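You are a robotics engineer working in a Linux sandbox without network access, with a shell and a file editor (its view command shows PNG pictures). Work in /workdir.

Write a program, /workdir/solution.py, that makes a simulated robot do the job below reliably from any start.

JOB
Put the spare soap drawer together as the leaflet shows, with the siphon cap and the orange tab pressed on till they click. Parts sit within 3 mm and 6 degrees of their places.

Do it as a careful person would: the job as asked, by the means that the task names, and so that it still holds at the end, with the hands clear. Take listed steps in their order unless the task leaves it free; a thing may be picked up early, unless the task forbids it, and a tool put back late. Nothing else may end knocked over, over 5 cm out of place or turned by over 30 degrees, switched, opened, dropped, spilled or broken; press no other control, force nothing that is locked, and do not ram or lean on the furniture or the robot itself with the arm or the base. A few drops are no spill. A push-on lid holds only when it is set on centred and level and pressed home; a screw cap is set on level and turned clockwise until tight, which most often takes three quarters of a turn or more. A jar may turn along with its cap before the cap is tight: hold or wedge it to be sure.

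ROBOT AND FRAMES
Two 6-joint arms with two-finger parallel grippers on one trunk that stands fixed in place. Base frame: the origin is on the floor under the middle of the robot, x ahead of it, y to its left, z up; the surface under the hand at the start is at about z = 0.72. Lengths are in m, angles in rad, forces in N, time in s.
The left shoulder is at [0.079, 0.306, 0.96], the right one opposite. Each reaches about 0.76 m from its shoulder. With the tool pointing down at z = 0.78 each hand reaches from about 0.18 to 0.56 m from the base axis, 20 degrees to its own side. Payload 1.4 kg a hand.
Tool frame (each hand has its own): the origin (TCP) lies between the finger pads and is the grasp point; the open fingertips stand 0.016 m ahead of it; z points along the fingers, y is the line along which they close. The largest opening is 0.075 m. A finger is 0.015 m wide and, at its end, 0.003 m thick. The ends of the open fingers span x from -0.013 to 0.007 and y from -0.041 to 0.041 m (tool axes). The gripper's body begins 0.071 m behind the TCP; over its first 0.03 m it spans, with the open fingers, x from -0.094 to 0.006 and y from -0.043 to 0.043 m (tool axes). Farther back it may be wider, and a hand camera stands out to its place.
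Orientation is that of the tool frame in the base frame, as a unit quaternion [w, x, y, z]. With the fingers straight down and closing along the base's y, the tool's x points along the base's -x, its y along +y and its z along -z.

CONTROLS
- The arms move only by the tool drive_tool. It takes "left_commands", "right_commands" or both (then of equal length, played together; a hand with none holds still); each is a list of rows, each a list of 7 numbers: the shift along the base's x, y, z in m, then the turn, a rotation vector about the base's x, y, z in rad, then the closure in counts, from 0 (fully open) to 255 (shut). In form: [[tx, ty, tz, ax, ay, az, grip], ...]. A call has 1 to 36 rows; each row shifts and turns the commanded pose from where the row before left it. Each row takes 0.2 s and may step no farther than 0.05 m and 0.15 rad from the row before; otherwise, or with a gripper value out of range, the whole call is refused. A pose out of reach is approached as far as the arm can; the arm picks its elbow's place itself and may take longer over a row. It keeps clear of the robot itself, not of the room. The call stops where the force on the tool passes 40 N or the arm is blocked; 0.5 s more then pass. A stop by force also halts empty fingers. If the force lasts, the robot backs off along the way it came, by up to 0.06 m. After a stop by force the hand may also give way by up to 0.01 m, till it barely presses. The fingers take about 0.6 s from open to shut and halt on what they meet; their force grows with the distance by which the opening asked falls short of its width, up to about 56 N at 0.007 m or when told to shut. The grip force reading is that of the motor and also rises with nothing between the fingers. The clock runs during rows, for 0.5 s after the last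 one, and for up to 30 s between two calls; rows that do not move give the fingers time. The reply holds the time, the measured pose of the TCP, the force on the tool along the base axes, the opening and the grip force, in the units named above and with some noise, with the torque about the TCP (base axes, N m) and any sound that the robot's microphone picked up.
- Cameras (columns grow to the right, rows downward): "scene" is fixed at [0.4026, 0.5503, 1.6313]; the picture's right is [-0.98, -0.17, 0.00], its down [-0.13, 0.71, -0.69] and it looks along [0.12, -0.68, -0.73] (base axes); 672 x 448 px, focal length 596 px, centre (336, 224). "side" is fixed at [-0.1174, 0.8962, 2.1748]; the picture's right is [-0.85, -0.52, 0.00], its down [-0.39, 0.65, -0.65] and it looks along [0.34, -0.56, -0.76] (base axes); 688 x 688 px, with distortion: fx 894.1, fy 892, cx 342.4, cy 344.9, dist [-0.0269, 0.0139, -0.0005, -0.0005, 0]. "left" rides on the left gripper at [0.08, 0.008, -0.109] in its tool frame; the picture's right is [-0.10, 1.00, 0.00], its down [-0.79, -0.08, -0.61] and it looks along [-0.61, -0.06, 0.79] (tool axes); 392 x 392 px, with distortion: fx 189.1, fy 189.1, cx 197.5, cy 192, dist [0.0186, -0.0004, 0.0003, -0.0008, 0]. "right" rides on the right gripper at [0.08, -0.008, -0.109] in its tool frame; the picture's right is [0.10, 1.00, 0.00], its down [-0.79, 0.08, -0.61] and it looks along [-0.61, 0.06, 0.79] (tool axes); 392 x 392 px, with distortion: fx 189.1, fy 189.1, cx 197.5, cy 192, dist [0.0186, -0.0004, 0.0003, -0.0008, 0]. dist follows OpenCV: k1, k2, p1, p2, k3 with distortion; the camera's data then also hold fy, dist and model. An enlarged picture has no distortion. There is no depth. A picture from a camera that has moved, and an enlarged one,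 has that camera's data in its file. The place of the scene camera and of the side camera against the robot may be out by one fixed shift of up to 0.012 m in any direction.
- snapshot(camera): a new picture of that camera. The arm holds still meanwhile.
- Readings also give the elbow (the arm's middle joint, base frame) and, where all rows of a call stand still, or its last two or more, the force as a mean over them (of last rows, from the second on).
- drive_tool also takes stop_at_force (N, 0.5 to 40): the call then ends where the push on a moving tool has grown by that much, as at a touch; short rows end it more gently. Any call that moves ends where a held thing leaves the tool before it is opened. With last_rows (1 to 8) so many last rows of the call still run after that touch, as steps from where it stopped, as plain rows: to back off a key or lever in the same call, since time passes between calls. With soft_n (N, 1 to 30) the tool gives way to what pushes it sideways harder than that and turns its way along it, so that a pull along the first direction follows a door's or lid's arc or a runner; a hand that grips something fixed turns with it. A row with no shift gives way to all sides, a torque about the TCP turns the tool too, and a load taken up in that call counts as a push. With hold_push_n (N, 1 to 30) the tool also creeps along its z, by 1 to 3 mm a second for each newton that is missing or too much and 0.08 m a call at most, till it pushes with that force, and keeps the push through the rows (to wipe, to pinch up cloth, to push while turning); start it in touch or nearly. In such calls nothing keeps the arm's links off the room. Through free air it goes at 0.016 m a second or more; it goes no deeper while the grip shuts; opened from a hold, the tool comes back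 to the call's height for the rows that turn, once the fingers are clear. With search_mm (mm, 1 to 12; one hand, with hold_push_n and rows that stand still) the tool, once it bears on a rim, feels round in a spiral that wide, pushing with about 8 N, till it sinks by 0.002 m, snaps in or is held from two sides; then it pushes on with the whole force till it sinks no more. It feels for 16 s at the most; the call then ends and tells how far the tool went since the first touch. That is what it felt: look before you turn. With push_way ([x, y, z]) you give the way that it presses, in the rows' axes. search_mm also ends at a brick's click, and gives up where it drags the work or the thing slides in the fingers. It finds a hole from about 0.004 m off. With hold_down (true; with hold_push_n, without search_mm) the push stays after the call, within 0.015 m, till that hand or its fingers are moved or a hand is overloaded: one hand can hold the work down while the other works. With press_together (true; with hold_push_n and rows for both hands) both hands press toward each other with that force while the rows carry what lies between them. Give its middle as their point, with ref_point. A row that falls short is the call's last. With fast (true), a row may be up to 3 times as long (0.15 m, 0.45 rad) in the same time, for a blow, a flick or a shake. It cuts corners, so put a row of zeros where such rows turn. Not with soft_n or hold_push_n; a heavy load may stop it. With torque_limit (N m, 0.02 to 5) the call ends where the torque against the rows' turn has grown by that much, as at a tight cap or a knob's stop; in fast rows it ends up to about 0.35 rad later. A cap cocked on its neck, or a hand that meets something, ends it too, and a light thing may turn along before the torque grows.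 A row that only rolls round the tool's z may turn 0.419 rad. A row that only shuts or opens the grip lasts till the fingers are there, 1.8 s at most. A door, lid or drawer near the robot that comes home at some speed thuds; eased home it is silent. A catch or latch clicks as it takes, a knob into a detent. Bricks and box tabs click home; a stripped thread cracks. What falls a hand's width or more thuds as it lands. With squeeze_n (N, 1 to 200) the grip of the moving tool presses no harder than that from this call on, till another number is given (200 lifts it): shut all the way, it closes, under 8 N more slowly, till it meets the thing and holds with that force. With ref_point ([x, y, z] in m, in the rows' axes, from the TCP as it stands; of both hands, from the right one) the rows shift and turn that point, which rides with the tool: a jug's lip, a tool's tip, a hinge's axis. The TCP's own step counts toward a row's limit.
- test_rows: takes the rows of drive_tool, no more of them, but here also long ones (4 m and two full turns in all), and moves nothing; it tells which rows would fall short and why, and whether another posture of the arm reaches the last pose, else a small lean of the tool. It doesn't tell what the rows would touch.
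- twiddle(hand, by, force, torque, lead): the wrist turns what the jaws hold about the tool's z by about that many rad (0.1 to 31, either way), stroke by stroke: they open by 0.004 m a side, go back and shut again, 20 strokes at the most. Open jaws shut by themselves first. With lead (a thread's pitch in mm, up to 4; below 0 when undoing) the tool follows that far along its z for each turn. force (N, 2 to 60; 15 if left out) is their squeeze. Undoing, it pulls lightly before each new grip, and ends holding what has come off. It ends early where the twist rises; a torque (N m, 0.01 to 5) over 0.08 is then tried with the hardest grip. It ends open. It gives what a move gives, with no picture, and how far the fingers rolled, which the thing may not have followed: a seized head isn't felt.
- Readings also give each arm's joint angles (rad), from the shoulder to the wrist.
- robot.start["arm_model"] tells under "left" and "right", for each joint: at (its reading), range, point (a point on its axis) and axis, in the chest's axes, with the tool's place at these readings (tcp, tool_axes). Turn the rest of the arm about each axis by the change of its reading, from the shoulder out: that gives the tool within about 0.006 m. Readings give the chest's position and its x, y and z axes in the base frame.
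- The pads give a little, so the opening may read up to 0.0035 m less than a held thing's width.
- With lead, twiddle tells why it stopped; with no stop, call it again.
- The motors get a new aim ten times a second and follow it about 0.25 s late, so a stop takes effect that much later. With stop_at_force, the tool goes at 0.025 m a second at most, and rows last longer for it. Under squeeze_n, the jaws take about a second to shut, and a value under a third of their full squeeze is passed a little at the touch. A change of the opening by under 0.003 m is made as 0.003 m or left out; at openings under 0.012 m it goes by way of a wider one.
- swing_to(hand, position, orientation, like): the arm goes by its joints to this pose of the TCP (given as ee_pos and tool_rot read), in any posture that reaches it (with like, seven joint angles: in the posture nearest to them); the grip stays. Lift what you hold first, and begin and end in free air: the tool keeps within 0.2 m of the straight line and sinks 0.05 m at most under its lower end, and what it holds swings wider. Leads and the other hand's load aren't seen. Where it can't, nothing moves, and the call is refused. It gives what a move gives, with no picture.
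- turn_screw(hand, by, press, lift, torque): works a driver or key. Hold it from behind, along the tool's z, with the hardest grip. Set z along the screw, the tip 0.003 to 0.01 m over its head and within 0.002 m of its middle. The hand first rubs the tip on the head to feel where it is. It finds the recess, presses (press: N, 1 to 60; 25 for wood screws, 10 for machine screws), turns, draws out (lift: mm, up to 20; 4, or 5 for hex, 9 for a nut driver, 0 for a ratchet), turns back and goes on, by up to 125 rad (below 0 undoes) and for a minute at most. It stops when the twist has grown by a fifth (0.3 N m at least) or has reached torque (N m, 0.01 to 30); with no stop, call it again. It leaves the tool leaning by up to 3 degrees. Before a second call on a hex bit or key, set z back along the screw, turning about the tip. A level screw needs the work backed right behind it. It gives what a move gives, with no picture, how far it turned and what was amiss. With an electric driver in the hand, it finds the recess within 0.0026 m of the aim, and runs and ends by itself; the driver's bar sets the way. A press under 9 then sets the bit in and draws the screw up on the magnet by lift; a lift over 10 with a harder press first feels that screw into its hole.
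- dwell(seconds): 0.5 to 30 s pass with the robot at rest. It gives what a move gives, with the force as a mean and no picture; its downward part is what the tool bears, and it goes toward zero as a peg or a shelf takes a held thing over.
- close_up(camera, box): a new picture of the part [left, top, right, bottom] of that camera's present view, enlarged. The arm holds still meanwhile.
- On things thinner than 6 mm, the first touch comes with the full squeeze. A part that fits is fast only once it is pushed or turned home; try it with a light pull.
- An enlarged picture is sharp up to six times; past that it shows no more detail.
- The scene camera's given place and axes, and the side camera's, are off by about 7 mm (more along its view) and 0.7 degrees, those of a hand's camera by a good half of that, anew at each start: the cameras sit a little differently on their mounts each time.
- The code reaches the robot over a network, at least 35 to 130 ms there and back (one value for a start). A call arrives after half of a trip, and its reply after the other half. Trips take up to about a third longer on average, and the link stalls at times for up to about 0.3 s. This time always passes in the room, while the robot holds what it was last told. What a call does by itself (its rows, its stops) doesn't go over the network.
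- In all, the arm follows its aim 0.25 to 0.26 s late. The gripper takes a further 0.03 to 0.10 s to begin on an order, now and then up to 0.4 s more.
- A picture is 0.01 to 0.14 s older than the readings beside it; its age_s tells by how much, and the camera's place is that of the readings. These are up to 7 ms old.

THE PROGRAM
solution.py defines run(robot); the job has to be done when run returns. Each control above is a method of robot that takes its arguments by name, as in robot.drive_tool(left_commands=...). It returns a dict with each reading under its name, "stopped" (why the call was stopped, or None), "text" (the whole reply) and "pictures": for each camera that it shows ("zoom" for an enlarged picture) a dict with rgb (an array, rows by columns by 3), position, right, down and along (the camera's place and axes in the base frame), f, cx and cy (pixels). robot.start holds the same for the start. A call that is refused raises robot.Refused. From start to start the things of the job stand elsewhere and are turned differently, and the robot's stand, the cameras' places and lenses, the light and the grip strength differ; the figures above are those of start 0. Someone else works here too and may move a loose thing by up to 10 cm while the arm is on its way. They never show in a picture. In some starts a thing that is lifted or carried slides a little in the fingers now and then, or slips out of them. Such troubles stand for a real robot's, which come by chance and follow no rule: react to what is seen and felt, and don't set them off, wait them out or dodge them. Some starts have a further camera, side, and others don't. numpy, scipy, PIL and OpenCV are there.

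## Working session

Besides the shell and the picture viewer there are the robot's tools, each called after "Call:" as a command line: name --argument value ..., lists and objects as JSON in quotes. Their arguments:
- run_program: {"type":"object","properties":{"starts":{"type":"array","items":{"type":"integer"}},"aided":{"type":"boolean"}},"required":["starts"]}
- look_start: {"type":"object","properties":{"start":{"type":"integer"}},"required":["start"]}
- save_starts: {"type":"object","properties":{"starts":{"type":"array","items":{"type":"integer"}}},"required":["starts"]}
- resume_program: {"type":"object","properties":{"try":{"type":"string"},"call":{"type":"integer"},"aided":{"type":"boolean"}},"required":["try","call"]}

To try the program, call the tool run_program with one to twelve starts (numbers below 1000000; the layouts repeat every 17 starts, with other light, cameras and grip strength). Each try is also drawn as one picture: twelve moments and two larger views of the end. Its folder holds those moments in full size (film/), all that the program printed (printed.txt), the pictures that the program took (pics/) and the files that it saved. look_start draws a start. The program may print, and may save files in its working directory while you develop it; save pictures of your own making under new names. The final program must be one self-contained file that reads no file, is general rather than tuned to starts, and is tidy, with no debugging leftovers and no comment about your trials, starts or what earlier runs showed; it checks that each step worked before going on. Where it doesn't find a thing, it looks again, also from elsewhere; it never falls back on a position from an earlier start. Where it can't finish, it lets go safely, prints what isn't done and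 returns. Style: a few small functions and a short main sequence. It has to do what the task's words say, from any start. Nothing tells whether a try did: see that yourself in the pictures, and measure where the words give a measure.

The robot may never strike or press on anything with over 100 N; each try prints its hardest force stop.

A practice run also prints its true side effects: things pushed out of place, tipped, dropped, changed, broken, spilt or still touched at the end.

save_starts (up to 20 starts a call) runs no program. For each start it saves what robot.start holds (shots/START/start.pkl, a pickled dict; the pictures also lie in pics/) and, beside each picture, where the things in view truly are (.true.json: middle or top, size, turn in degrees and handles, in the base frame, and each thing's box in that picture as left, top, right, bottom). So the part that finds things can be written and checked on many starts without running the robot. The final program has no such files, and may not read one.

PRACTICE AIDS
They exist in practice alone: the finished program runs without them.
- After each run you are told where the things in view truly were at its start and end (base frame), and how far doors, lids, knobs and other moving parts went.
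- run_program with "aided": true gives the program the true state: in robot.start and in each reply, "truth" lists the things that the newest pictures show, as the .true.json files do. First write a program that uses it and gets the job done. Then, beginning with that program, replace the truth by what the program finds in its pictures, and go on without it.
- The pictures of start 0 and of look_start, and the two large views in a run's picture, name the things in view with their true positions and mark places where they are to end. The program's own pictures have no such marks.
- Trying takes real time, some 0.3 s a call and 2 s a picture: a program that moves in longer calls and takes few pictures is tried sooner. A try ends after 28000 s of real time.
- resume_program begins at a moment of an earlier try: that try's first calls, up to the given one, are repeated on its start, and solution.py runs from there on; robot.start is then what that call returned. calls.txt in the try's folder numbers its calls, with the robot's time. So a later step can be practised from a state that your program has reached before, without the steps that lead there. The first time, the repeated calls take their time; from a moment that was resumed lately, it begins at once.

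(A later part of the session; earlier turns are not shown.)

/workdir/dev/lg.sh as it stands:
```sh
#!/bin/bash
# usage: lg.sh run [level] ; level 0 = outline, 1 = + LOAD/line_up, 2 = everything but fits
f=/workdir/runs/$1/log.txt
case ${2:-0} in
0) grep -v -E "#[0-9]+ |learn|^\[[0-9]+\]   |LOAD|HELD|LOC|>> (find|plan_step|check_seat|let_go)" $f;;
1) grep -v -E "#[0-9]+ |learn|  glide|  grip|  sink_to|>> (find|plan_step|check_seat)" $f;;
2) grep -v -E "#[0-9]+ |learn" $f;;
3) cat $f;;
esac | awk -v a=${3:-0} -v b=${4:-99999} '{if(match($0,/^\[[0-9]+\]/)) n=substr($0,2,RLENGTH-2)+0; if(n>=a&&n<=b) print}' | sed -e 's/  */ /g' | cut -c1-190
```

```bash
cd /workdir && dev/lg.sh 020_start2 1 83 154 | grep -v HELD| cut -c1-120; echo; dev/lg.sh 020_start12 2 342 445 | grep -v -E "HELD|sink_to calls . by [1-9]" | cut -c1-120; echo;  dev/lg.sh 020_start2 2 280 315 | cut -c1-120
```

```text
[83] >> seat right
[90] LOC f44 0.85/0.85/0.85 0.85 [ 0.6 -0.4 1. 0.1 0.2 -0. 0.1 -0. -0.2 -0.1 0.1 -0. ]
[90] LOAD cup vs entry [ 1.4 -2.5 27.7 -0.5 -0.1 -0.2]
[96] line_up calls 5 miss 0.82 h 2.1 q [ 0.52 0.94 1.05 0.76 -0.34 -0.66]
[100] LOC f50 0.85/0.85/0.85 0.85 [ 0.3 0.3 -0. 0. 0.2 0. 0.2 0. -0.2 -0.1 0.1 0. ]
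[100] LOAD cup vs entry [-0.4 -0.6 1.8 -0.2 0.3 -0.1]
[106] line_up calls 6 miss 0.74 h -0.4 q [ 0.52 0.94 1.05 0.75 -0.34 -0.65]
[110] LOC f56 0.83/0.84/0.83 0.84 [ 0.3 0.3 -0.3 0. 0. -0. 0.2 0. -0.2 -0.1 0.1 -0. ]
[110] LOAD cup vs entry [-0.6 -0.1 -0.3 -0.2 0.2 0. ]
[123] line_up calls 12 miss 0.51 h 6.2 q [ 0.52 0.93 1.05 0.74 -0.34 -0.65]
[127] LOC f62 0.84/0.84/0.84 0.84 [-0.8 -0.7 0.2 0. -0.1 0. 0.2 0. -0.2 -0.2 -0. 0. ]
[127] LOAD cup vs entry [-1.1 2.8 6.4 0.7 0.7 -0.1]
[132] line_up calls 5 miss 0.62 h 4.8 q [ 0.52 0.93 1.05 0.75 -0.34 -0.65]
[136] LOC f68 0.82/0.81/0.81 0.82 [ 0.5 -0.2 -0. -0. 0. -0.1 0.4 -0. -0.3 -0. 0.1 0. ]
[136] LOAD cup vs entry [-0.3 -0.1 4.5 0.2 0.2 0. ]
[137] line_up calls 1 miss 0.80 h 1.3 q [ 0.52 0.94 1.05 0.75 -0.34 -0.65]
[141] LOC f74 0.85/0.84/0.84 0.85 [-0.4 0.5 0.2 -0. -0. 0.1 0.2 -0. -0.2 -0.2 -0. 0. ]
[141] LOAD cup vs entry [-0.6 0.5 1.4 0.2 0.2 0.1]
[147] LOC f80 0.83/0.83/0.84 0.84 [-1. 0.1 0.3 -0. 0. 0. 0.3 -0. -0.2 -0.1 0. 0. ]
[147] LOAD cup vs entry [ 0.4 -0.5 -9.7 -0.5 -0.3 0.1]
[148] >> let_go right
[154] << check_seat cup MISFIT [-0.2 0.3 0.1 -0. 0. 0. ]
[154] ADV grid t=543

[342] >> seat left
[343] glide calls 1 by [ 0. 0. 60.] miss [-0.7 -1.7 -2.1 -0.3 -0. 0.1]
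[349] LOC f229 0.80/0.80/0.80 0.80 [ 1.7 -0.4 -1.4 -0.2 0.1 -0.1 -0. -0.1 0.3 0. -0. 0.1]
[349] LOAD panel vs entry [-0.7 -1.2 52.7 -0.1 -0.3 0. ]
[350] glide calls 1 by [ 1.2 0.6 -9.7] miss [ 1.2 1.9 1. 0.1 -0.5 0.2]
[362] line_up calls 12 miss 0.18 h 2.2 q [-0.65 0.85 1.1 1.07 -0.12 -0.89]
[366] LOC f235 0.81/0.81/0.81 0.81 [ 0.4 0.3 -0.2 -0.1 0.1 -0.1 -0. -0. 0.1 0. -0. 0. ]
[366] LOAD panel vs entry [ 0.2 0.7 33.4 0.2 -0.4 0. ]
[370] sink_to calls 3 by -37.4 short 35.5
[372] bear calls 2 3 moved [ 0.5 0.1 3.5 0.3 -0. -0.4]
[376] LOC f241 0.82/0.82/0.82 0.82 [ 0.3 -0.6 -0.2 -0.1 0.1 0.1 0. -0.1 0.1 0.1 0. 0.1]
[376] LOAD panel vs entry [ 0.2 1.6 30.4 1.1 -0. -0.4]
[377] glide calls 1 by [-0.1 -0.8 12.8] miss [ 0.4 -0.2 -0.6 -0.1 -0.1 0.2]
[389] line_up calls 12 miss 1.07 h 3.3 q [-0.65 0.86 1.08 1.08 -0.12 -0.88]
[393] LOC f247 0.82/0.82/0.82 0.82 [ 0.3 -0.2 0.1 0. -0. -0. 0. -0. -0. 0.1 -0. 0. ]
[393] LOAD panel vs entry [ 1.7 0.2 34.4 0.3 -0.5 -0.2]
[397] sink_to calls 3 by -37.8 short 35.7
[399] bear calls 2 3 moved [ 0.8 0.1 3.4 0.2 -0.2 -0.4]
[403] LOC f253 0.82/0.82/0.82 0.82 [-0.4 -0.7 -0.2 -0.1 0. 0.1 -0. -0.1 0.1 0. 0.1 0. ]
[403] LOAD panel vs entry [ 3.1 1.6 30.4 1. -0. -0.7]
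[404] glide calls 1 by [-3. -0.9 12.8] miss [ 1.8 0.5 2.7 0.2 -0.5 -0.1]
[408] line_up calls 4 miss 0.79 h 3.2 q [-0.64 0.87 1.07 1.09 -0.13 -0.88]
[412] LOC f259 0.80/0.80/0.80 0.80 [ 0.5 0.3 0.4 0.1 -0. -0.1 0. 0. 0.1 0.1 -0.1 -0. ]
[412] LOAD panel vs entry [ 1.3 1.1 33.7 0. -0.5 0.1]
[416] sink_to calls 3 by -37.5 short 35.5
[418] bear calls 2 3 moved [ 0.2 2.3 4.2 0.5 -0.1 -0.3]
[422] LOC f265 0.82/0.82/0.82 0.82 [-0.9 -0.9 -0.1 -0. 0. 0.1 -0. -0. 0. 0.1 0. 0. ]
[422] LOAD panel vs entry [ 1.2 3.7 31.1 0.6 -0.1 -0.2]
[423] glide calls 1 by [-1. -3.5 11.9] miss [ 2.5 1.7 1.4 0.1 -0.6 0. ]
[427] line_up calls 4 miss 0.81 h 5.3 q [-0.64 0.86 1.08 1.08 -0.12 -0.88]
[431] LOC f271 0.82/0.82/0.82 0.82 [ 0.2 0.5 0.1 -0. -0. 0. 0. -0. -0.1 0.1 -0.1 0. ]
[431] LOAD panel vs entry [ 0.7 1.1 36.4 0.3 -0.8 -0.1]
[434] sink_to calls 2 by -13.5 short 1.0
[438] LOC f277 0.81/0.81/0.81 0.81 [-1.6 0.4 0.2 -0. -0.1 -0.1 0. -0. 0. 0.1 0. -0. ]
[438] LOAD panel vs entry [-0.4 -1.7 -8.3 -0.8 0. 0. ]
[439] glide calls 1 by [ 0.4 0.7 -10.8] miss [ 0.9 -0.7 1.4 -0.3 0.3 0. ]
[439] >> let_go left
[440] grip calls 1 32 ->31.6
[441] glide calls 1 by [ 0. 0. 35.] miss [ 1.4 2.3 4. 0.4 -0.4 0.1]
[441] >> check_seat left panel
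[445] << check_seat panel MISFIT [ 0.1 -1. 1.2 0.1 0. 0.1]
real 1676 s, cpu 134, 446 calls
{'drive': (234, 1378), 'snapssc': (23, 24), 'closesc': (36, 31), 'snapssi': (23, 20), 'closesi': (32, 34), 'closele': (4

[280] >> plan_step panel
[280] << plan_step right tilt 63 w 14.0 cost 3.1 None q [ 0.73 1.24 0.95 -0.04 -0.57 -0.34]
[280] >> pick panel
[283] grip calls 1 30.0 ->29.9
[287] glide calls 1 by [ -1.8 -0. -19.4] miss [ 2.5 -0.8 -3.8 -0.6 -0.9 -0.2]
[289] glide calls 1 by [ -2.6 1. -19.6] miss [ 1.2 0.2 -1.6 -0.3 -0.4 -0.2]
[290] glide calls 1 by [-1.2 -0.2 -5.4] miss [-0.9 0.3 1.6 0. 0.1 -0. ]
[292] sink_to calls 2 by -1.6 short -1.1
[294] glide calls 1 by [ 15.5 -57.3 6.7] miss [ 0.2 1. -3.3 0.1 -0.1 -0.3]
[295] glide calls 1 by [-0.2 -1. -3.7] miss [ 0.3 1.9 1.1 0.1 0. -0.1]
[295] sink_to calls 0 by -1.1 short 1.1
[297] glide calls 1 by [-19.6 53.4 5.2] miss [-0.1 1.2 2.8 0.4 0.4 -0.4]
[298] glide calls 1 by [ 0.1 -1.2 -9.8] miss [-2.6 2.9 4. 0.9 0.6 -0. ]
[299] sink_to calls 1 by -4.0 short 0.7
[301] glide calls 1 by [ 13.2 -42.2 7. ] miss [ 0. 1.2 -1.1 0.2 -0.3 -0.4]
[302] glide calls 1 by [-0. -1.2 -5.9] miss [-0.5 0.5 1.7 0.2 -0.2 -0.2]
[303] sink_to calls 1 by -1.7 short 1.0
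[305] glide calls 1 by [1.9 6. 6.3] miss [-1. 1.6 2.4 0.2 0.5 0. ]
[306] glide calls 1 by [ 1. -1.6 -9.4] miss [ 1.3 0.1 -0.1 -0. 0. -0.1]
[306] sink_to calls 0 by 0.1 short -0.1
[308] grip calls 1 0 ->13.6
[309] glide calls 1 by [ 0. 0. 25.] miss [ 3.9 -3.4 -10.5 -1.1 -1.5 0.1]
[310] HELD f197 0.38/0.43/0.52 0.52 [-0. -0.4 -0.9 2.6 -8.8 -0.3] open 13.6
[310] >> seat right
[311] glide calls 1 by [ 0. 0. 125.] miss [ 2.3 -2.2 -8.6 -0.9 -1.1 0.1]
[314] HELD f198 0.38/0.35/0.29 0.38 [ 1. -0.3 0.6 0.1 -0.4 -0.4] open 13.3
Trying again: the panel is not to be seen in the hand.
[314] ADV panel t=1054
[314] >> seat right
[315] glide calls 1 by [ 0. 0. 10.] miss [-0.4 -0.2 -0.2 0.6 0.1 0. ]
```

```bash
cd /workdir && ls && wc -l src/*.py && cat build.sh && cat src/1_geometry.py src/2_shapes.py src/3_vision.py
```

```text
__pycache__
build.sh
dev
kin0.py
m1.png
m2.png
m3.png
pics
runs
shots
showtruth.py
solution.py
src
start0
   69 src/1_geometry.py
  157 src/2_shapes.py
  240 src/3_vision.py
   84 src/4_parts.py
  294 src/5_arm.py
  208 src/6_world.py
  140 src/7_find.py
  135 src/8_plan.py
  286 src/9_work.py
 1613 total
#!/bin/bash
cd /workdir; python3 - "$@" <<'P'
import glob,sys
fs=sorted(glob.glob('src/*.py'))+sys.argv[1:]
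open('solution.py','w').write('\n\n'.join(open(f).read() for f in fs))
P
"""Puts the spare soap drawer together: gate, sieve, cup, siphon cap, grid, tab, front panel.

Lengths are in mm and poses are 4x4 matrices. The world frame is that of the drawer body
as first seen: origin under its middle, x to its right, y towards its back, z up.
"""
from collections import namedtuple
from dataclasses import dataclass
from functools import lru_cache

import cv2
import numpy as np
from numpy.lib.stride_tricks import sliding_window_view
from numpy.linalg import inv, norm
from scipy.optimize import least_squares
from scipy.spatial.transform import Rotation

X, Y, Z = AXES = np.eye(3)
DEG = np.pi / 180
BOARD_TOP = 729.0


class Trouble(Exception):
    """A step did not work out."""


# ---------------------------------------------------------------- poses

def shift(x=0.0, y=0.0, z=0.0):
    place = np.stack(np.broadcast_arrays(x, y, z), -1)
    pose = np.tile(np.eye(4), place.shape[:-1] + (1, 1))
    pose[..., :3, 3] = place
    return pose


def turn(axis, angle):
    pose = np.tile(np.eye(4), np.shape(angle) + (1, 1))
    vectors = np.reshape(angle, (-1, 1)) * axis
    pose[..., :3, :3] = Rotation.from_rotvec(vectors).as_matrix().reshape(np.shape(angle) + (3, 3))
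    return pose


def moved(pose, points):
    """Points given in a frame, seen from outside it; a stack of poses gives a stack of results."""
    result = np.atleast_2d(points) @ np.swapaxes(pose[..., :3, :3], -1, -2) + pose[..., None, :3, 3]
    return result if np.ndim(points) > 1 else result[..., 0, :]


def nudged(pose, twist):
    """The pose shifted by twist[:3] and turned about its own origin by twist[3:]."""
    result = shift(*(pose[:3, 3] + twist[:3]))
    result[:3, :3] = Rotation.from_rotvec(twist[3:]).as_matrix() @ pose[:3, :3]
    return result


def gap(start, end):
    """The twist that nudges start onto end."""
    rotation = Rotation.from_matrix(end[..., :3, :3] @ np.swapaxes(start[..., :3, :3], -1, -2))
    return np.concatenate([end[..., :3, 3] - start[..., :3, 3], rotation.as_rotvec()], -1)


def frame(place, right, down, along):
    u, _, v = np.linalg.svd(np.transpose([right, down, along]))
    pose = shift(*place)
    pose[:3, :3] = u @ v
    return pose


def unit(vectors):
    return vectors / (norm(vectors, axis=-1, keepdims=True) + 1e-12)
# ---------------------------------------------------------------- shapes

Solid = namedtuple("Solid", "edges planes corners")
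SAMPLE_STEP = 2.0


def edge(start, end, face_a, face_b, radius=0.0):
    """Samples of an edge, each: point, direction, normals of its two faces, rounding radius."""
    count = max(1, int(norm(end - start) / SAMPLE_STEP + 0.37))
    points = start + np.outer((np.arange(count) + 0.5) / count, end - start)
    return np.c_[points, np.tile(np.r_[unit(end - start), face_a, face_b, radius], (count, 1))]


def frustum(low, high, radius=0.0, ends=(True, True)):
    """The solid between two level rectangles, each given as (z, x0, x1, y0, y1)."""
    inset = radius * np.array([[1, 1, -1, 1, -1], [-1, 1, -1, 1, -1]])
    lo, hi = (np.array([[r[i], r[j], r[0]] for i, j in ((2, 4), (1, 4), (1, 3), (2, 3))])
              for r in np.array([low, high], float) + inset)
    sides = unit(np.cross(np.roll(lo, -1, 0) - lo, hi - lo))
    edges = [edge(lo[i], hi[i], sides[i], sides[i - 1], radius) for i in range(4)]
    for ring, face, wanted in zip((lo, hi), (-Z, Z), ends):
        edges += [edge(ring[i], ring[(i + 1) % 4], sides[i], face, radius) for i in range(4) if wanted]
    normals, corners = np.vstack([sides, sides, Z, -Z]), np.vstack([lo, hi])
    planes = np.c_[normals, (corners @ normals.T).max(0) + 0.7 * radius]
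    return Solid(np.vstack(edges), planes, corners + radius * np.sign(corners - corners.mean(0)))


def box(x0, x1, y0, y1, z0, z1, radius=0.0):
    return frustum((z0, x0, x1, y0, y1), (z1, x0, x1, y0, y1), radius)


def block(width, depth, z0, z1, radius=0.0, x=0.0, y=0.0):
    return box(x - width / 2, x + width / 2, y - depth / 2, y + depth / 2, z0, z1, radius)


def wedge(width, depth, z0, z1, flare, x=0.0, y=0.0, ends=(True, True)):
    """A block whose lower end is smaller by flare = (in x, in y) on each side."""
    top = np.array([z1, x - width / 2, x + width / 2, y - depth / 2, y + depth / 2])
    return frustum(top + [z0 - z1, flare[0], -flare[0], flare[1], -flare[1]], top, ends=ends)


def tub(width, depth, z0, z1, wall):
    x, y = (width - wall) / 2, (depth - wall) / 2
    return ([block(wall, depth, z0, z1, x=side * x) for side in (-1, 1)]
            + [block(width - 2 * wall, wall, z0, z1, y=side * y) for side in (-1, 1)])


def rod(radius, z0, z1, x=0.0, y=0.0, rounding=0.0, bore=0.0):
    """An upright cylinder, with a rounded top and a bore from below if asked."""
    angles = np.arange(24) * np.pi / 12
    out, one = np.c_[np.cos(angles), np.sin(angles), 0 * angles], np.ones((24, 1))
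    foot, head = np.array([x, y, z0], float), np.array([x, y, z1 - rounding], float)
    edges = [edge(foot, head, a, b, radius) for a in (X, -X) for b in (Y, -Y)]
    rings = [(foot, radius, -Z, 1, 0), (head, radius - rounding, Z, 1, rounding)]
    for centre, size, face, side, soft in rings + [(foot, bore, -Z, -1, 0)] * (bore > 0):
        edges.append(np.c_[centre + size * out, np.cross(Z, out), one * face, side * out, one * soft])
    normals = np.vstack([out[::3], Z, -Z])
    limits = np.r_[out[::3] @ foot + 0.9 * radius, z1 - 0.3 * rounding, -z0]
    corners = np.vstack([foot + radius * out[::3], head + rounding * Z + radius * out[::3]])
    return Solid(np.vstack(edges), np.c_[normals, limits], corners)


class Shape:
    """A union of convex solids that knows which of its edges show from where."""

    def __init__(self, solids):
        self.solids = solids
        self.planes = np.array([solid.planes for solid in solids])
        self.corners = np.vstack([solid.corners for solid in solids])
        self.middle = (self.corners.min(0) + self.corners.max(0)) / 2
        self.size = norm(np.ptp(self.corners, axis=0))
        edges = np.vstack([solid.edges[~self.buried(solid.edges, k)] for k, solid in enumerate(solids)])
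        self.points, self.ways, self.face_a, self.face_b, self.radii = np.split(edges, [3, 6, 9, 12], 1)

    def buried(self, edges, owner):
        """Which edge samples vanish in a joint with another solid."""
        others = np.delete(self.planes, owner, 0)
        a, b = edges[:, 6:9], edges[:, 9:12]
        surface = edges[:, :3] + 0.75 * edges[:, 12:] * (a + b)
        probes = np.array([surface + 0.05 * way for way in (a - b, b - a, a + b)])
        return (np.einsum("pnk,sfk->pnsf", probes, others[..., :3]) < others[..., 3]).all(3).any((0, 2))

    def hides(self, points, eye):
        at_points = np.tensordot(points, self.planes[..., :3], (1, 2)) - self.planes[..., 3]
        fall = at_points - (self.planes[..., :3] @ eye - self.planes[..., 3]) + 1e-9
        crossing = at_points / fall
        enter, leave = np.where(fall > 0, crossing, 0).max(2), np.where(fall < 0, crossing, 1).min(2)
        return (enter.clip(0) < leave.clip(None, 1)).any(1)

    def outline(self, eye, stride=1):
        """Visible edge points, their directions, and points on the surface just inside them."""
        points, ways, a, b, radii = (v[::stride] for v in (self.points, self.ways, self.face_a,
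                                                           self.face_b, self.radii))
        sight, sine = unit(eye - points), radii / norm(eye - points, axis=1, keepdims=True)
        out = unit(np.cross(ways, sight))
        out *= np.where((out * (a + b)).sum(1, keepdims=True) < 0, -1, 1)
        facing_a, facing_b = (a * sight).sum(1), (b * sight).sum(1)
        points = points + radii * (out * np.sqrt(1 - sine.clip(0, 1) ** 2) + sine * sight)
        shown = np.where(radii[:, 0] > 0, facing_a * facing_b < 0, np.maximum(facing_a, facing_b) > 0.03)
        shown[shown] = ~self.hides((points + 0.2 * (a + b))[shown], eye)
        return points[shown], ways[shown], (points - 2.5 * out)[shown]


def body_solids():
    walls = [(-80, -77, -75, 95), (77, 80, -75, 95), (-77, 77, 92, 95), (-22, -18.5, -75, 92),
             (31.5, 35, -75, 92), (-18.5, 31.5, 16, 92), (35, 77, 38, 41), (-80, 80, -95, -89.3),
             (-80, 80, -80.7, -75), (-80, -56.3, -89.3, -80.7), (-43.7, 43.7, -89.3, -80.7),
             (56.3, 80, -89.3, -80.7)]
    ribs = [block(4, 3, 3, 48, x=x, y=y) for x in (-75, -24) for y in (16.15, 23.85)]
    stub = wedge(8, 14, 50, 58, (-1.25, -1.25), 6.5, 62)
    return [box(*wall, 0.7, 50) for wall in walls] + ribs + [stub, box(-77, 77, -75, 92, 0.7, 3.8)]


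def gate_solids():
    return [wedge(53.6, 4, 0, 3, (1.2, 1.2), ends=(True, False)), block(53.6, 4, 3, 47), block(26, 12, 47, 61, 2)]


def sieve_solids():
    return tub(40.8, 49.8, 2.4, 44, 2.3) + [wedge(40.8, 49.8, 0, 2.4, (2.4, 2.4)),
                                            block(36.2, 6, 2.4, 50), block(24, 12, 50, 63, 2)]


def cup_solids():
    return tub(48.8, 89.8, 1.8, 56, 2.8) + [wedge(48.8, 89.8, 0, 1.8, (1.8, 1.8)),
                                            rod(4, 6, 36, y=16, rounding=1.5), rod(7.6, 1.8, 6, y=16)]


def cap_solids():
    return [rod(8, 0, 41, rounding=2, bore=4.3)]


def grid_solids():
    bars = [block(width, 90, 5.4, 9, x=x) for width, x in ((7, -21), (15, 0), (7, 21))]
    spans = ((-45, -34.5), (-29.5, -24.5), (-19.5, 19.5), (24.5, 29.5), (34.5, 45))
    webs = [box(x - 5, x + 5, y0, y1, 5.4, 9) for x in (-12.5, 12.5) for y0, y1 in spans]
    return bars + webs + [block(12, 32, 7, 22, 2), wedge(42, 83, 0, 5.4, (1, 1))]


def tab_solids():
    return [block(28, 38, 0, 9), block(28, 38, 7, 14, 1.5)]


def panel_solids():
    pegs = [block(12, 8, 31, 49, x=x, y=10) for x in (-50, 50)]
    return [box(-90, 90, -14, 0, 0, 68, 3), box(-70, 70, 0, 20, 49, 53)] + pegs


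FINGER = np.array([(-55, -95, 6.6, 3.4, 25.1), (-40, -54.8, 6.1, 2.7, 19.5),
                   (-11.7, -28.7, 6.3, 0.7, 7.3), (15.2, -6, 5.6, 0, 3)])


@lru_cache(64)
def fingers(opening):
    """Both fingers in the tool frame. FINGER lists cross sections: z, x0, x1, inner y, outer y."""
    one = FINGER + [0, 0, 0, opening / 2, opening / 2]
    other = one[:, [0, 1, 2, 4, 3]] * [1, 1, 1, -1, -1]
    return Shape([frustum(f[k], f[k + 1], ends=(False, k == 2)) for f in (one, other) for k in range(3)])
# ---------------------------------------------------------------- pictures

class View:
    """A picture, its camera's pose in the world, and the (shape, pose) pairs that may hide things."""

    def __init__(self, picture, pose, screens=(), scale=1.0):
        self.picture, self.pose, self.screens = picture, pose, list(screens)
        rgb = cv2.resize(picture["rgb"].astype(np.float32), None, fx=scale, fy=scale,
                         interpolation=cv2.INTER_AREA)
        self.image = cv2.GaussianBlur(rgb + 12, (0, 0), 0.7)
        self.size = np.array(self.image.shape[1::-1])
        self.focal = scale * np.array([picture["f"], picture.get("fy", picture["f"])])
        self.centre = scale * np.array([picture["cx"], picture["cy"]])
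        self.lens = picture.get("dist", np.zeros(5))
        self.maps = {}

    def scaled(self, scale):
        return View(self.picture, self.pose, self.screens, min(1.0, scale))

    def project(self, points):
        local = moved(inv(self.pose), np.atleast_2d(points))
        x, y = (local[:, :2] / local[:, 2:].clip(1)).clip(-2, 2).T
        k1, k2, p1, p2, k3 = self.lens
        r2 = x * x + y * y
        radial = 1 + r2 * (k1 + r2 * (k2 + r2 * k3))
        return self.centre + self.focal * np.c_[x * radial + 2 * p1 * x * y + p2 * (r2 + 2 * x * x),
                                                y * radial + 2 * p2 * x * y + p1 * (r2 + 2 * y * y)]

    def shows(self, points, margin=4):
        pixels = self.project(points)
        return ((pixels > margin) & (pixels < self.size - margin)).all(1)

    def zoom_at(self, point):
        """Pixels per mm at a point."""
        return self.focal[0] / max(20.0, moved(inv(self.pose), point)[2])

    def clear(self, points, shape):
        """Which points are in the picture and not hidden by any other shape."""
        free = self.shows(points)
        for screen, pose in self.screens:
            if screen is not shape:
                back = inv(pose)
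                free[free] = ~screen.hides(moved(back, points[free]), moved(back, self.pose[:3, 3]))
        return free

    def edges_near(self, pixels, normals, sigma):
        """Offset along each normal to the likeliest edge, and that edge's contrast."""
        steps = np.arange(-int(2.5 * sigma) - 2, int(2.5 * sigma) + 2.01, 0.5)
        line = pixels[:, None] + steps[:, None] * normals[:, None] - 0.5
        along = normals[:, None, ::-1] * [-1, 1]
        profile = np.mean([cv2.remap(self.image, (line + k * along).astype(np.float32), None,
                                     cv2.INTER_LINEAR, borderMode=cv2.BORDER_REPLICATE)
                           for k in range(-2, 3)], 0)
        rise = profile[:, 2:] - profile[:, :-2]
        slope = np.sqrt(rise.mean(2) ** 2 + 9 * rise.var(2))
        before, here, after = slope[:, :-2], slope[:, 1:-1], slope[:, 2:]
        contrast = here / profile[:, 2:-2].mean(2) * ((here > before) & (here >= after))
        best = (np.sqrt(contrast) * np.exp(-0.5 * (steps[2:-2] / sigma) ** 2)).argmax(1)
        pick = np.arange(len(pixels)), best
        fine = (before - after)[pick] / ((before - 2 * here + after)[pick] - 1e-9)
        return steps[2:-2][best] + 0.25 * fine.clip(-1, 1), contrast[pick]

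    def edge_maps(self):
        """Edge strength for eight directions."""
        if "edges" not in self.maps:
            log = cv2.GaussianBlur(np.log(self.image), (0, 0), 0.6)
            dx, dy = cv2.Sobel(log, -1, 1, 0) / 8, cv2.Sobel(log, -1, 0, 1) / 8
            slopes = np.array([norm(dx * np.cos(a) + dy * np.sin(a), axis=2)
                               for a in np.arange(8) * np.pi / 8], np.float32)
            pure = (slopes - 1.5 * np.roll(slopes, 4, 0)).clip(0)
            self.maps["edges"] = np.array([cv2.GaussianBlur(m / (m + 0.04), (0, 0), 1.0) for m in pure])
        return self.maps["edges"]


def reported_pose(picture):
    return frame(1000 * np.array(picture["position"]), picture["right"], picture["down"], picture["along"])


def seen_edges(view, shape, pose):
    """The shape's edge points that the view should show, and their normals in the picture."""
    points, ways, _ = shape.outline(moved(inv(pose), view.pose[:3, 3]))
    spots = moved(pose, points)
    run = view.project(moved(pose, points + ways)) - view.project(spots)
    keep = view.clear(spots, shape) & (norm(run, axis=1) > 0.25 * view.zoom_at(moved(pose, shape.middle)))
    return points[keep], unit(run[keep, ::-1] * [1, -1])


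Fit = namedtuple("Fit", "pose score count")
Sighting = namedtuple("Sighting", "view shape pose signs")


def twisted(centre, twist):
    """The motion that a twist about a frame's origin and axes stands for."""
    return centre @ nudged(np.eye(4), twist) @ inv(centre)


def adjust(sightings, centre, twists, spread, reach):
    """Finds twists that pull the shapes' edges onto those in the pictures, from up to twice `reach` off.

    Each shape moves by the sum of the twists times its signs; `spread` tells how large they may well be.
    """
    stiffness, found = np.diag(1 / np.ravel(spread) ** 2), Fit(twists, 0.0, 0)
    for sigma in np.r_[np.geomspace(reach, 0.3, 3 + int(2 * np.log2(reach / 0.3))), 0.3]:
        matches = [m for m in (match(sighting, centre, twists, sigma) for sighting in sightings) if m]
        for _ in range(3 * bool(matches)):
            miss, slopes, trust = map(np.concatenate, zip(*(m(twists) for m in matches)))
            pull = slopes.T * 0.3 * trust / (1 + 4 * miss ** 2)
            step = np.linalg.solve(pull @ slopes + stiffness, pull @ miss + stiffness @ twists.ravel())
            twists = twists - step.reshape(-1, 6)
            found = Fit(twists, np.mean(trust * (abs(miss) < 1)), len(miss))
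    return found


def match(sighting, centre, twists, sigma):
    """Pairs edge points with picture edges; gives a function of the twists: misses, slopes, trust."""
    view, shape, start, signs = sighting
    pose = twisted(centre, signs @ twists) @ start
    points, normals = seen_edges(view, shape, pose)
    if len(points) < 8:
        return None
    sigma = max(1.0, sigma * view.zoom_at(moved(pose, shape.middle)))
    pixels = view.project(moved(pose, points))
    offsets, contrast = view.edges_near(pixels, normals, sigma)

    def misses(trial):
        motion = twisted(centre, signs @ trial)
        spots = moved(motion @ start, points)
        at = [((view.project(spots + step) - pixels) * normals).sum(1) for step in (0, *centre[:3, :3].T / 100)]
        push = 100 * (np.transpose(at[1:]) - at[0][:, None])
        slopes = np.c_[push, np.cross((spots - (motion @ centre)[:3, 3]) @ centre[:3, :3], push)]
        return (at[0] - offsets) / sigma, np.kron(signs, slopes) / sigma, contrast / (contrast + 0.02)
    return misses


def fit(shape, pose, views, reach, spread):
    """The pose nearby in which the shape best suits the views."""
    centre = shift(*moved(pose, shape.middle))
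    found = adjust([Sighting(view, shape, pose, [1]) for view in views], centre, np.zeros((1, 6)), spread, reach)
    return found._replace(pose=twisted(centre, found.pose[0]) @ pose)


def crispness(view, shape, pose):
    """How much more contrast than mere grain lies right under the shape's edges."""
    points, normals = seen_edges(view, shape, pose)
    offsets, contrast = view.edges_near(view.project(moved(pose, points)), normals, 1.5)
    return np.sum(contrast.clip(0, 0.2) * (abs(offsets) < 1.5) - 0.04)


def slide(view, shape, pose, radius, colour=None, level=True):
    """Slides the outline over the picture, at its height or else round the camera; gives score and pose."""
    points, ways, inner = shape.outline(moved(inv(pose), view.pose[:3, 3]), len(shape.points) // 300 + 1)
    middle = moved(pose, shape.middle)
    reach = int(radius * view.zoom_at(middle)) + 1
    pixels = view.project(moved(pose, points))
    run = view.project(moved(pose, points + ways)) - pixels
    bins = np.round(np.arctan2(run[:, 0], -run[:, 1]) * 8 / np.pi).astype(int) % 8
    scores = windows(view, "edges", bins, pixels, reach)
    if colour:
        scores = scores * windows(view, colour, 0, view.project(moved(pose, inner[::3])), reach)
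    row, column = np.unravel_index(scores.argmax(), scores.shape)
    target = view.project(middle)[0] + [column - reach, row - reach]
    place = middle
    for _ in range(3):
        here, east, north = view.project([place, place + X, place + Y])
        place = place + np.r_[np.linalg.lstsq(np.c_[east - here, north - here], target - here)[0], 0]
    if level:
        return scores.max(), shift(*(place - middle)) @ pose
    eye = view.pose[:3, 3]
    swing = np.cross(unit(middle - eye), unit(place - eye))
    return scores.max(), nudged(shift(*eye), np.r_[0, 0, 0, swing]) @ shift(*-eye) @ pose


def windows(view, kind, layers, pixels, reach):
    """The mean of a map's square neighbourhoods round the given pixels."""
    if (kind, reach) not in view.maps:
        maps = view.edge_maps() if kind == "edges" else colour_map(view, kind)[None]
        rim = (2 * reach + 1,) * 2
        view.maps[kind, reach] = sliding_window_view(np.pad(maps, ((0, 0), rim, rim)), rim, (1, 2))
    x, y = (pixels + reach + 1).clip(0, view.size + 2 * reach + 1).astype(int).T
    return view.maps[kind, reach][layers, y, x].mean(0)


def ranked(trials):
    return sorted(trials, key=lambda trial: -trial[0])


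def evidence(found):
    return found.count * (found.score - 0.45)


def spun(shape, pose, angle):
    """The pose turned about the most upright of the shape's own axes, through its middle."""
    axis = AXES[abs(pose[2, :3]).argmax()]
    return pose @ shift(*shape.middle) @ turn(axis, angle) @ shift(*-shape.middle)


def refine(shape, pose, views, spread):
    """Fits from the pose and from a wall's thickness beside it, since parallel edges look alike."""
    best = fit(shape, pose, views, 2.0, spread)
    for _ in range(3 * (best.score < 0.82)):
        starts = [shift(*step) @ best.pose for step in 2.5 * np.vstack([AXES, -AXES])]
        rival = max((fit(shape, start, views, 1.2, spread) for start in starts), key=evidence)
        if rival.score < best.score + 0.02:
            break
        best = rival
    return best


def search(shape, guesses, views, radius, spread, level=True, tries=4):
    """Slides each guess over the first view, fits the most promising to all views and gives the best."""
    first = views[0]
    coarse = first.scaled(0.9 / first.zoom_at(moved(guesses[0], shape.middle)))
    trials = ranked(slide(coarse, shape, guess, radius, level=level) for guess in guesses)
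    reach = np.clip(shape.size / 50, 2.0, 4.5)
    best = max((fit(shape, pose, views, reach, spread) for _, pose in trials[:tries]), key=evidence)
    return refine(shape, best.pose, views, spread)


def along_sight(view, shape, pose, depths, rolls=(0,)):
    """The pose at other depths along the line of sight and rolled about it."""
    middle = moved(pose, shape.middle)
    sight = unit(middle - view.pose[:3, 3])
    return [shift(*(middle + depth * sight)) @ turn(sight, roll * DEG) @ shift(*-middle) @ pose
            for depth in depths for roll in rolls]


TINTS = {"blue": (-0.33, 0.43, 0.36), "teal": (-0.52, -0.04, 0.36),
         "orange": (0.55, -0.64, 0.36), "plain": (0.01, -0.02, 0.22)}


def colour_map(view, colour):
    """How well each pixel fits a colour (log red/green, log blue/green, tolerance); known things count less."""
    red, green, blue = np.log(view.image).transpose(2, 0, 1)
    u, v, tolerance = TINTS[colour]
    distance = np.hypot((red - green).clip(-0.6, 0.6) - u, (blue - green).clip(-0.7, 0.55) - v)
    unknown = np.ones_like(distance)
    for shape, pose in view.screens:
        for solid in shape.solids * (shape is not FIXTURES):
            cv2.fillConvexPoly(unknown, cv2.convexHull(view.project(moved(pose, solid.corners)).astype(np.int32)), 0.4)
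    return unknown * np.exp(-(distance / tolerance) ** 4)
```

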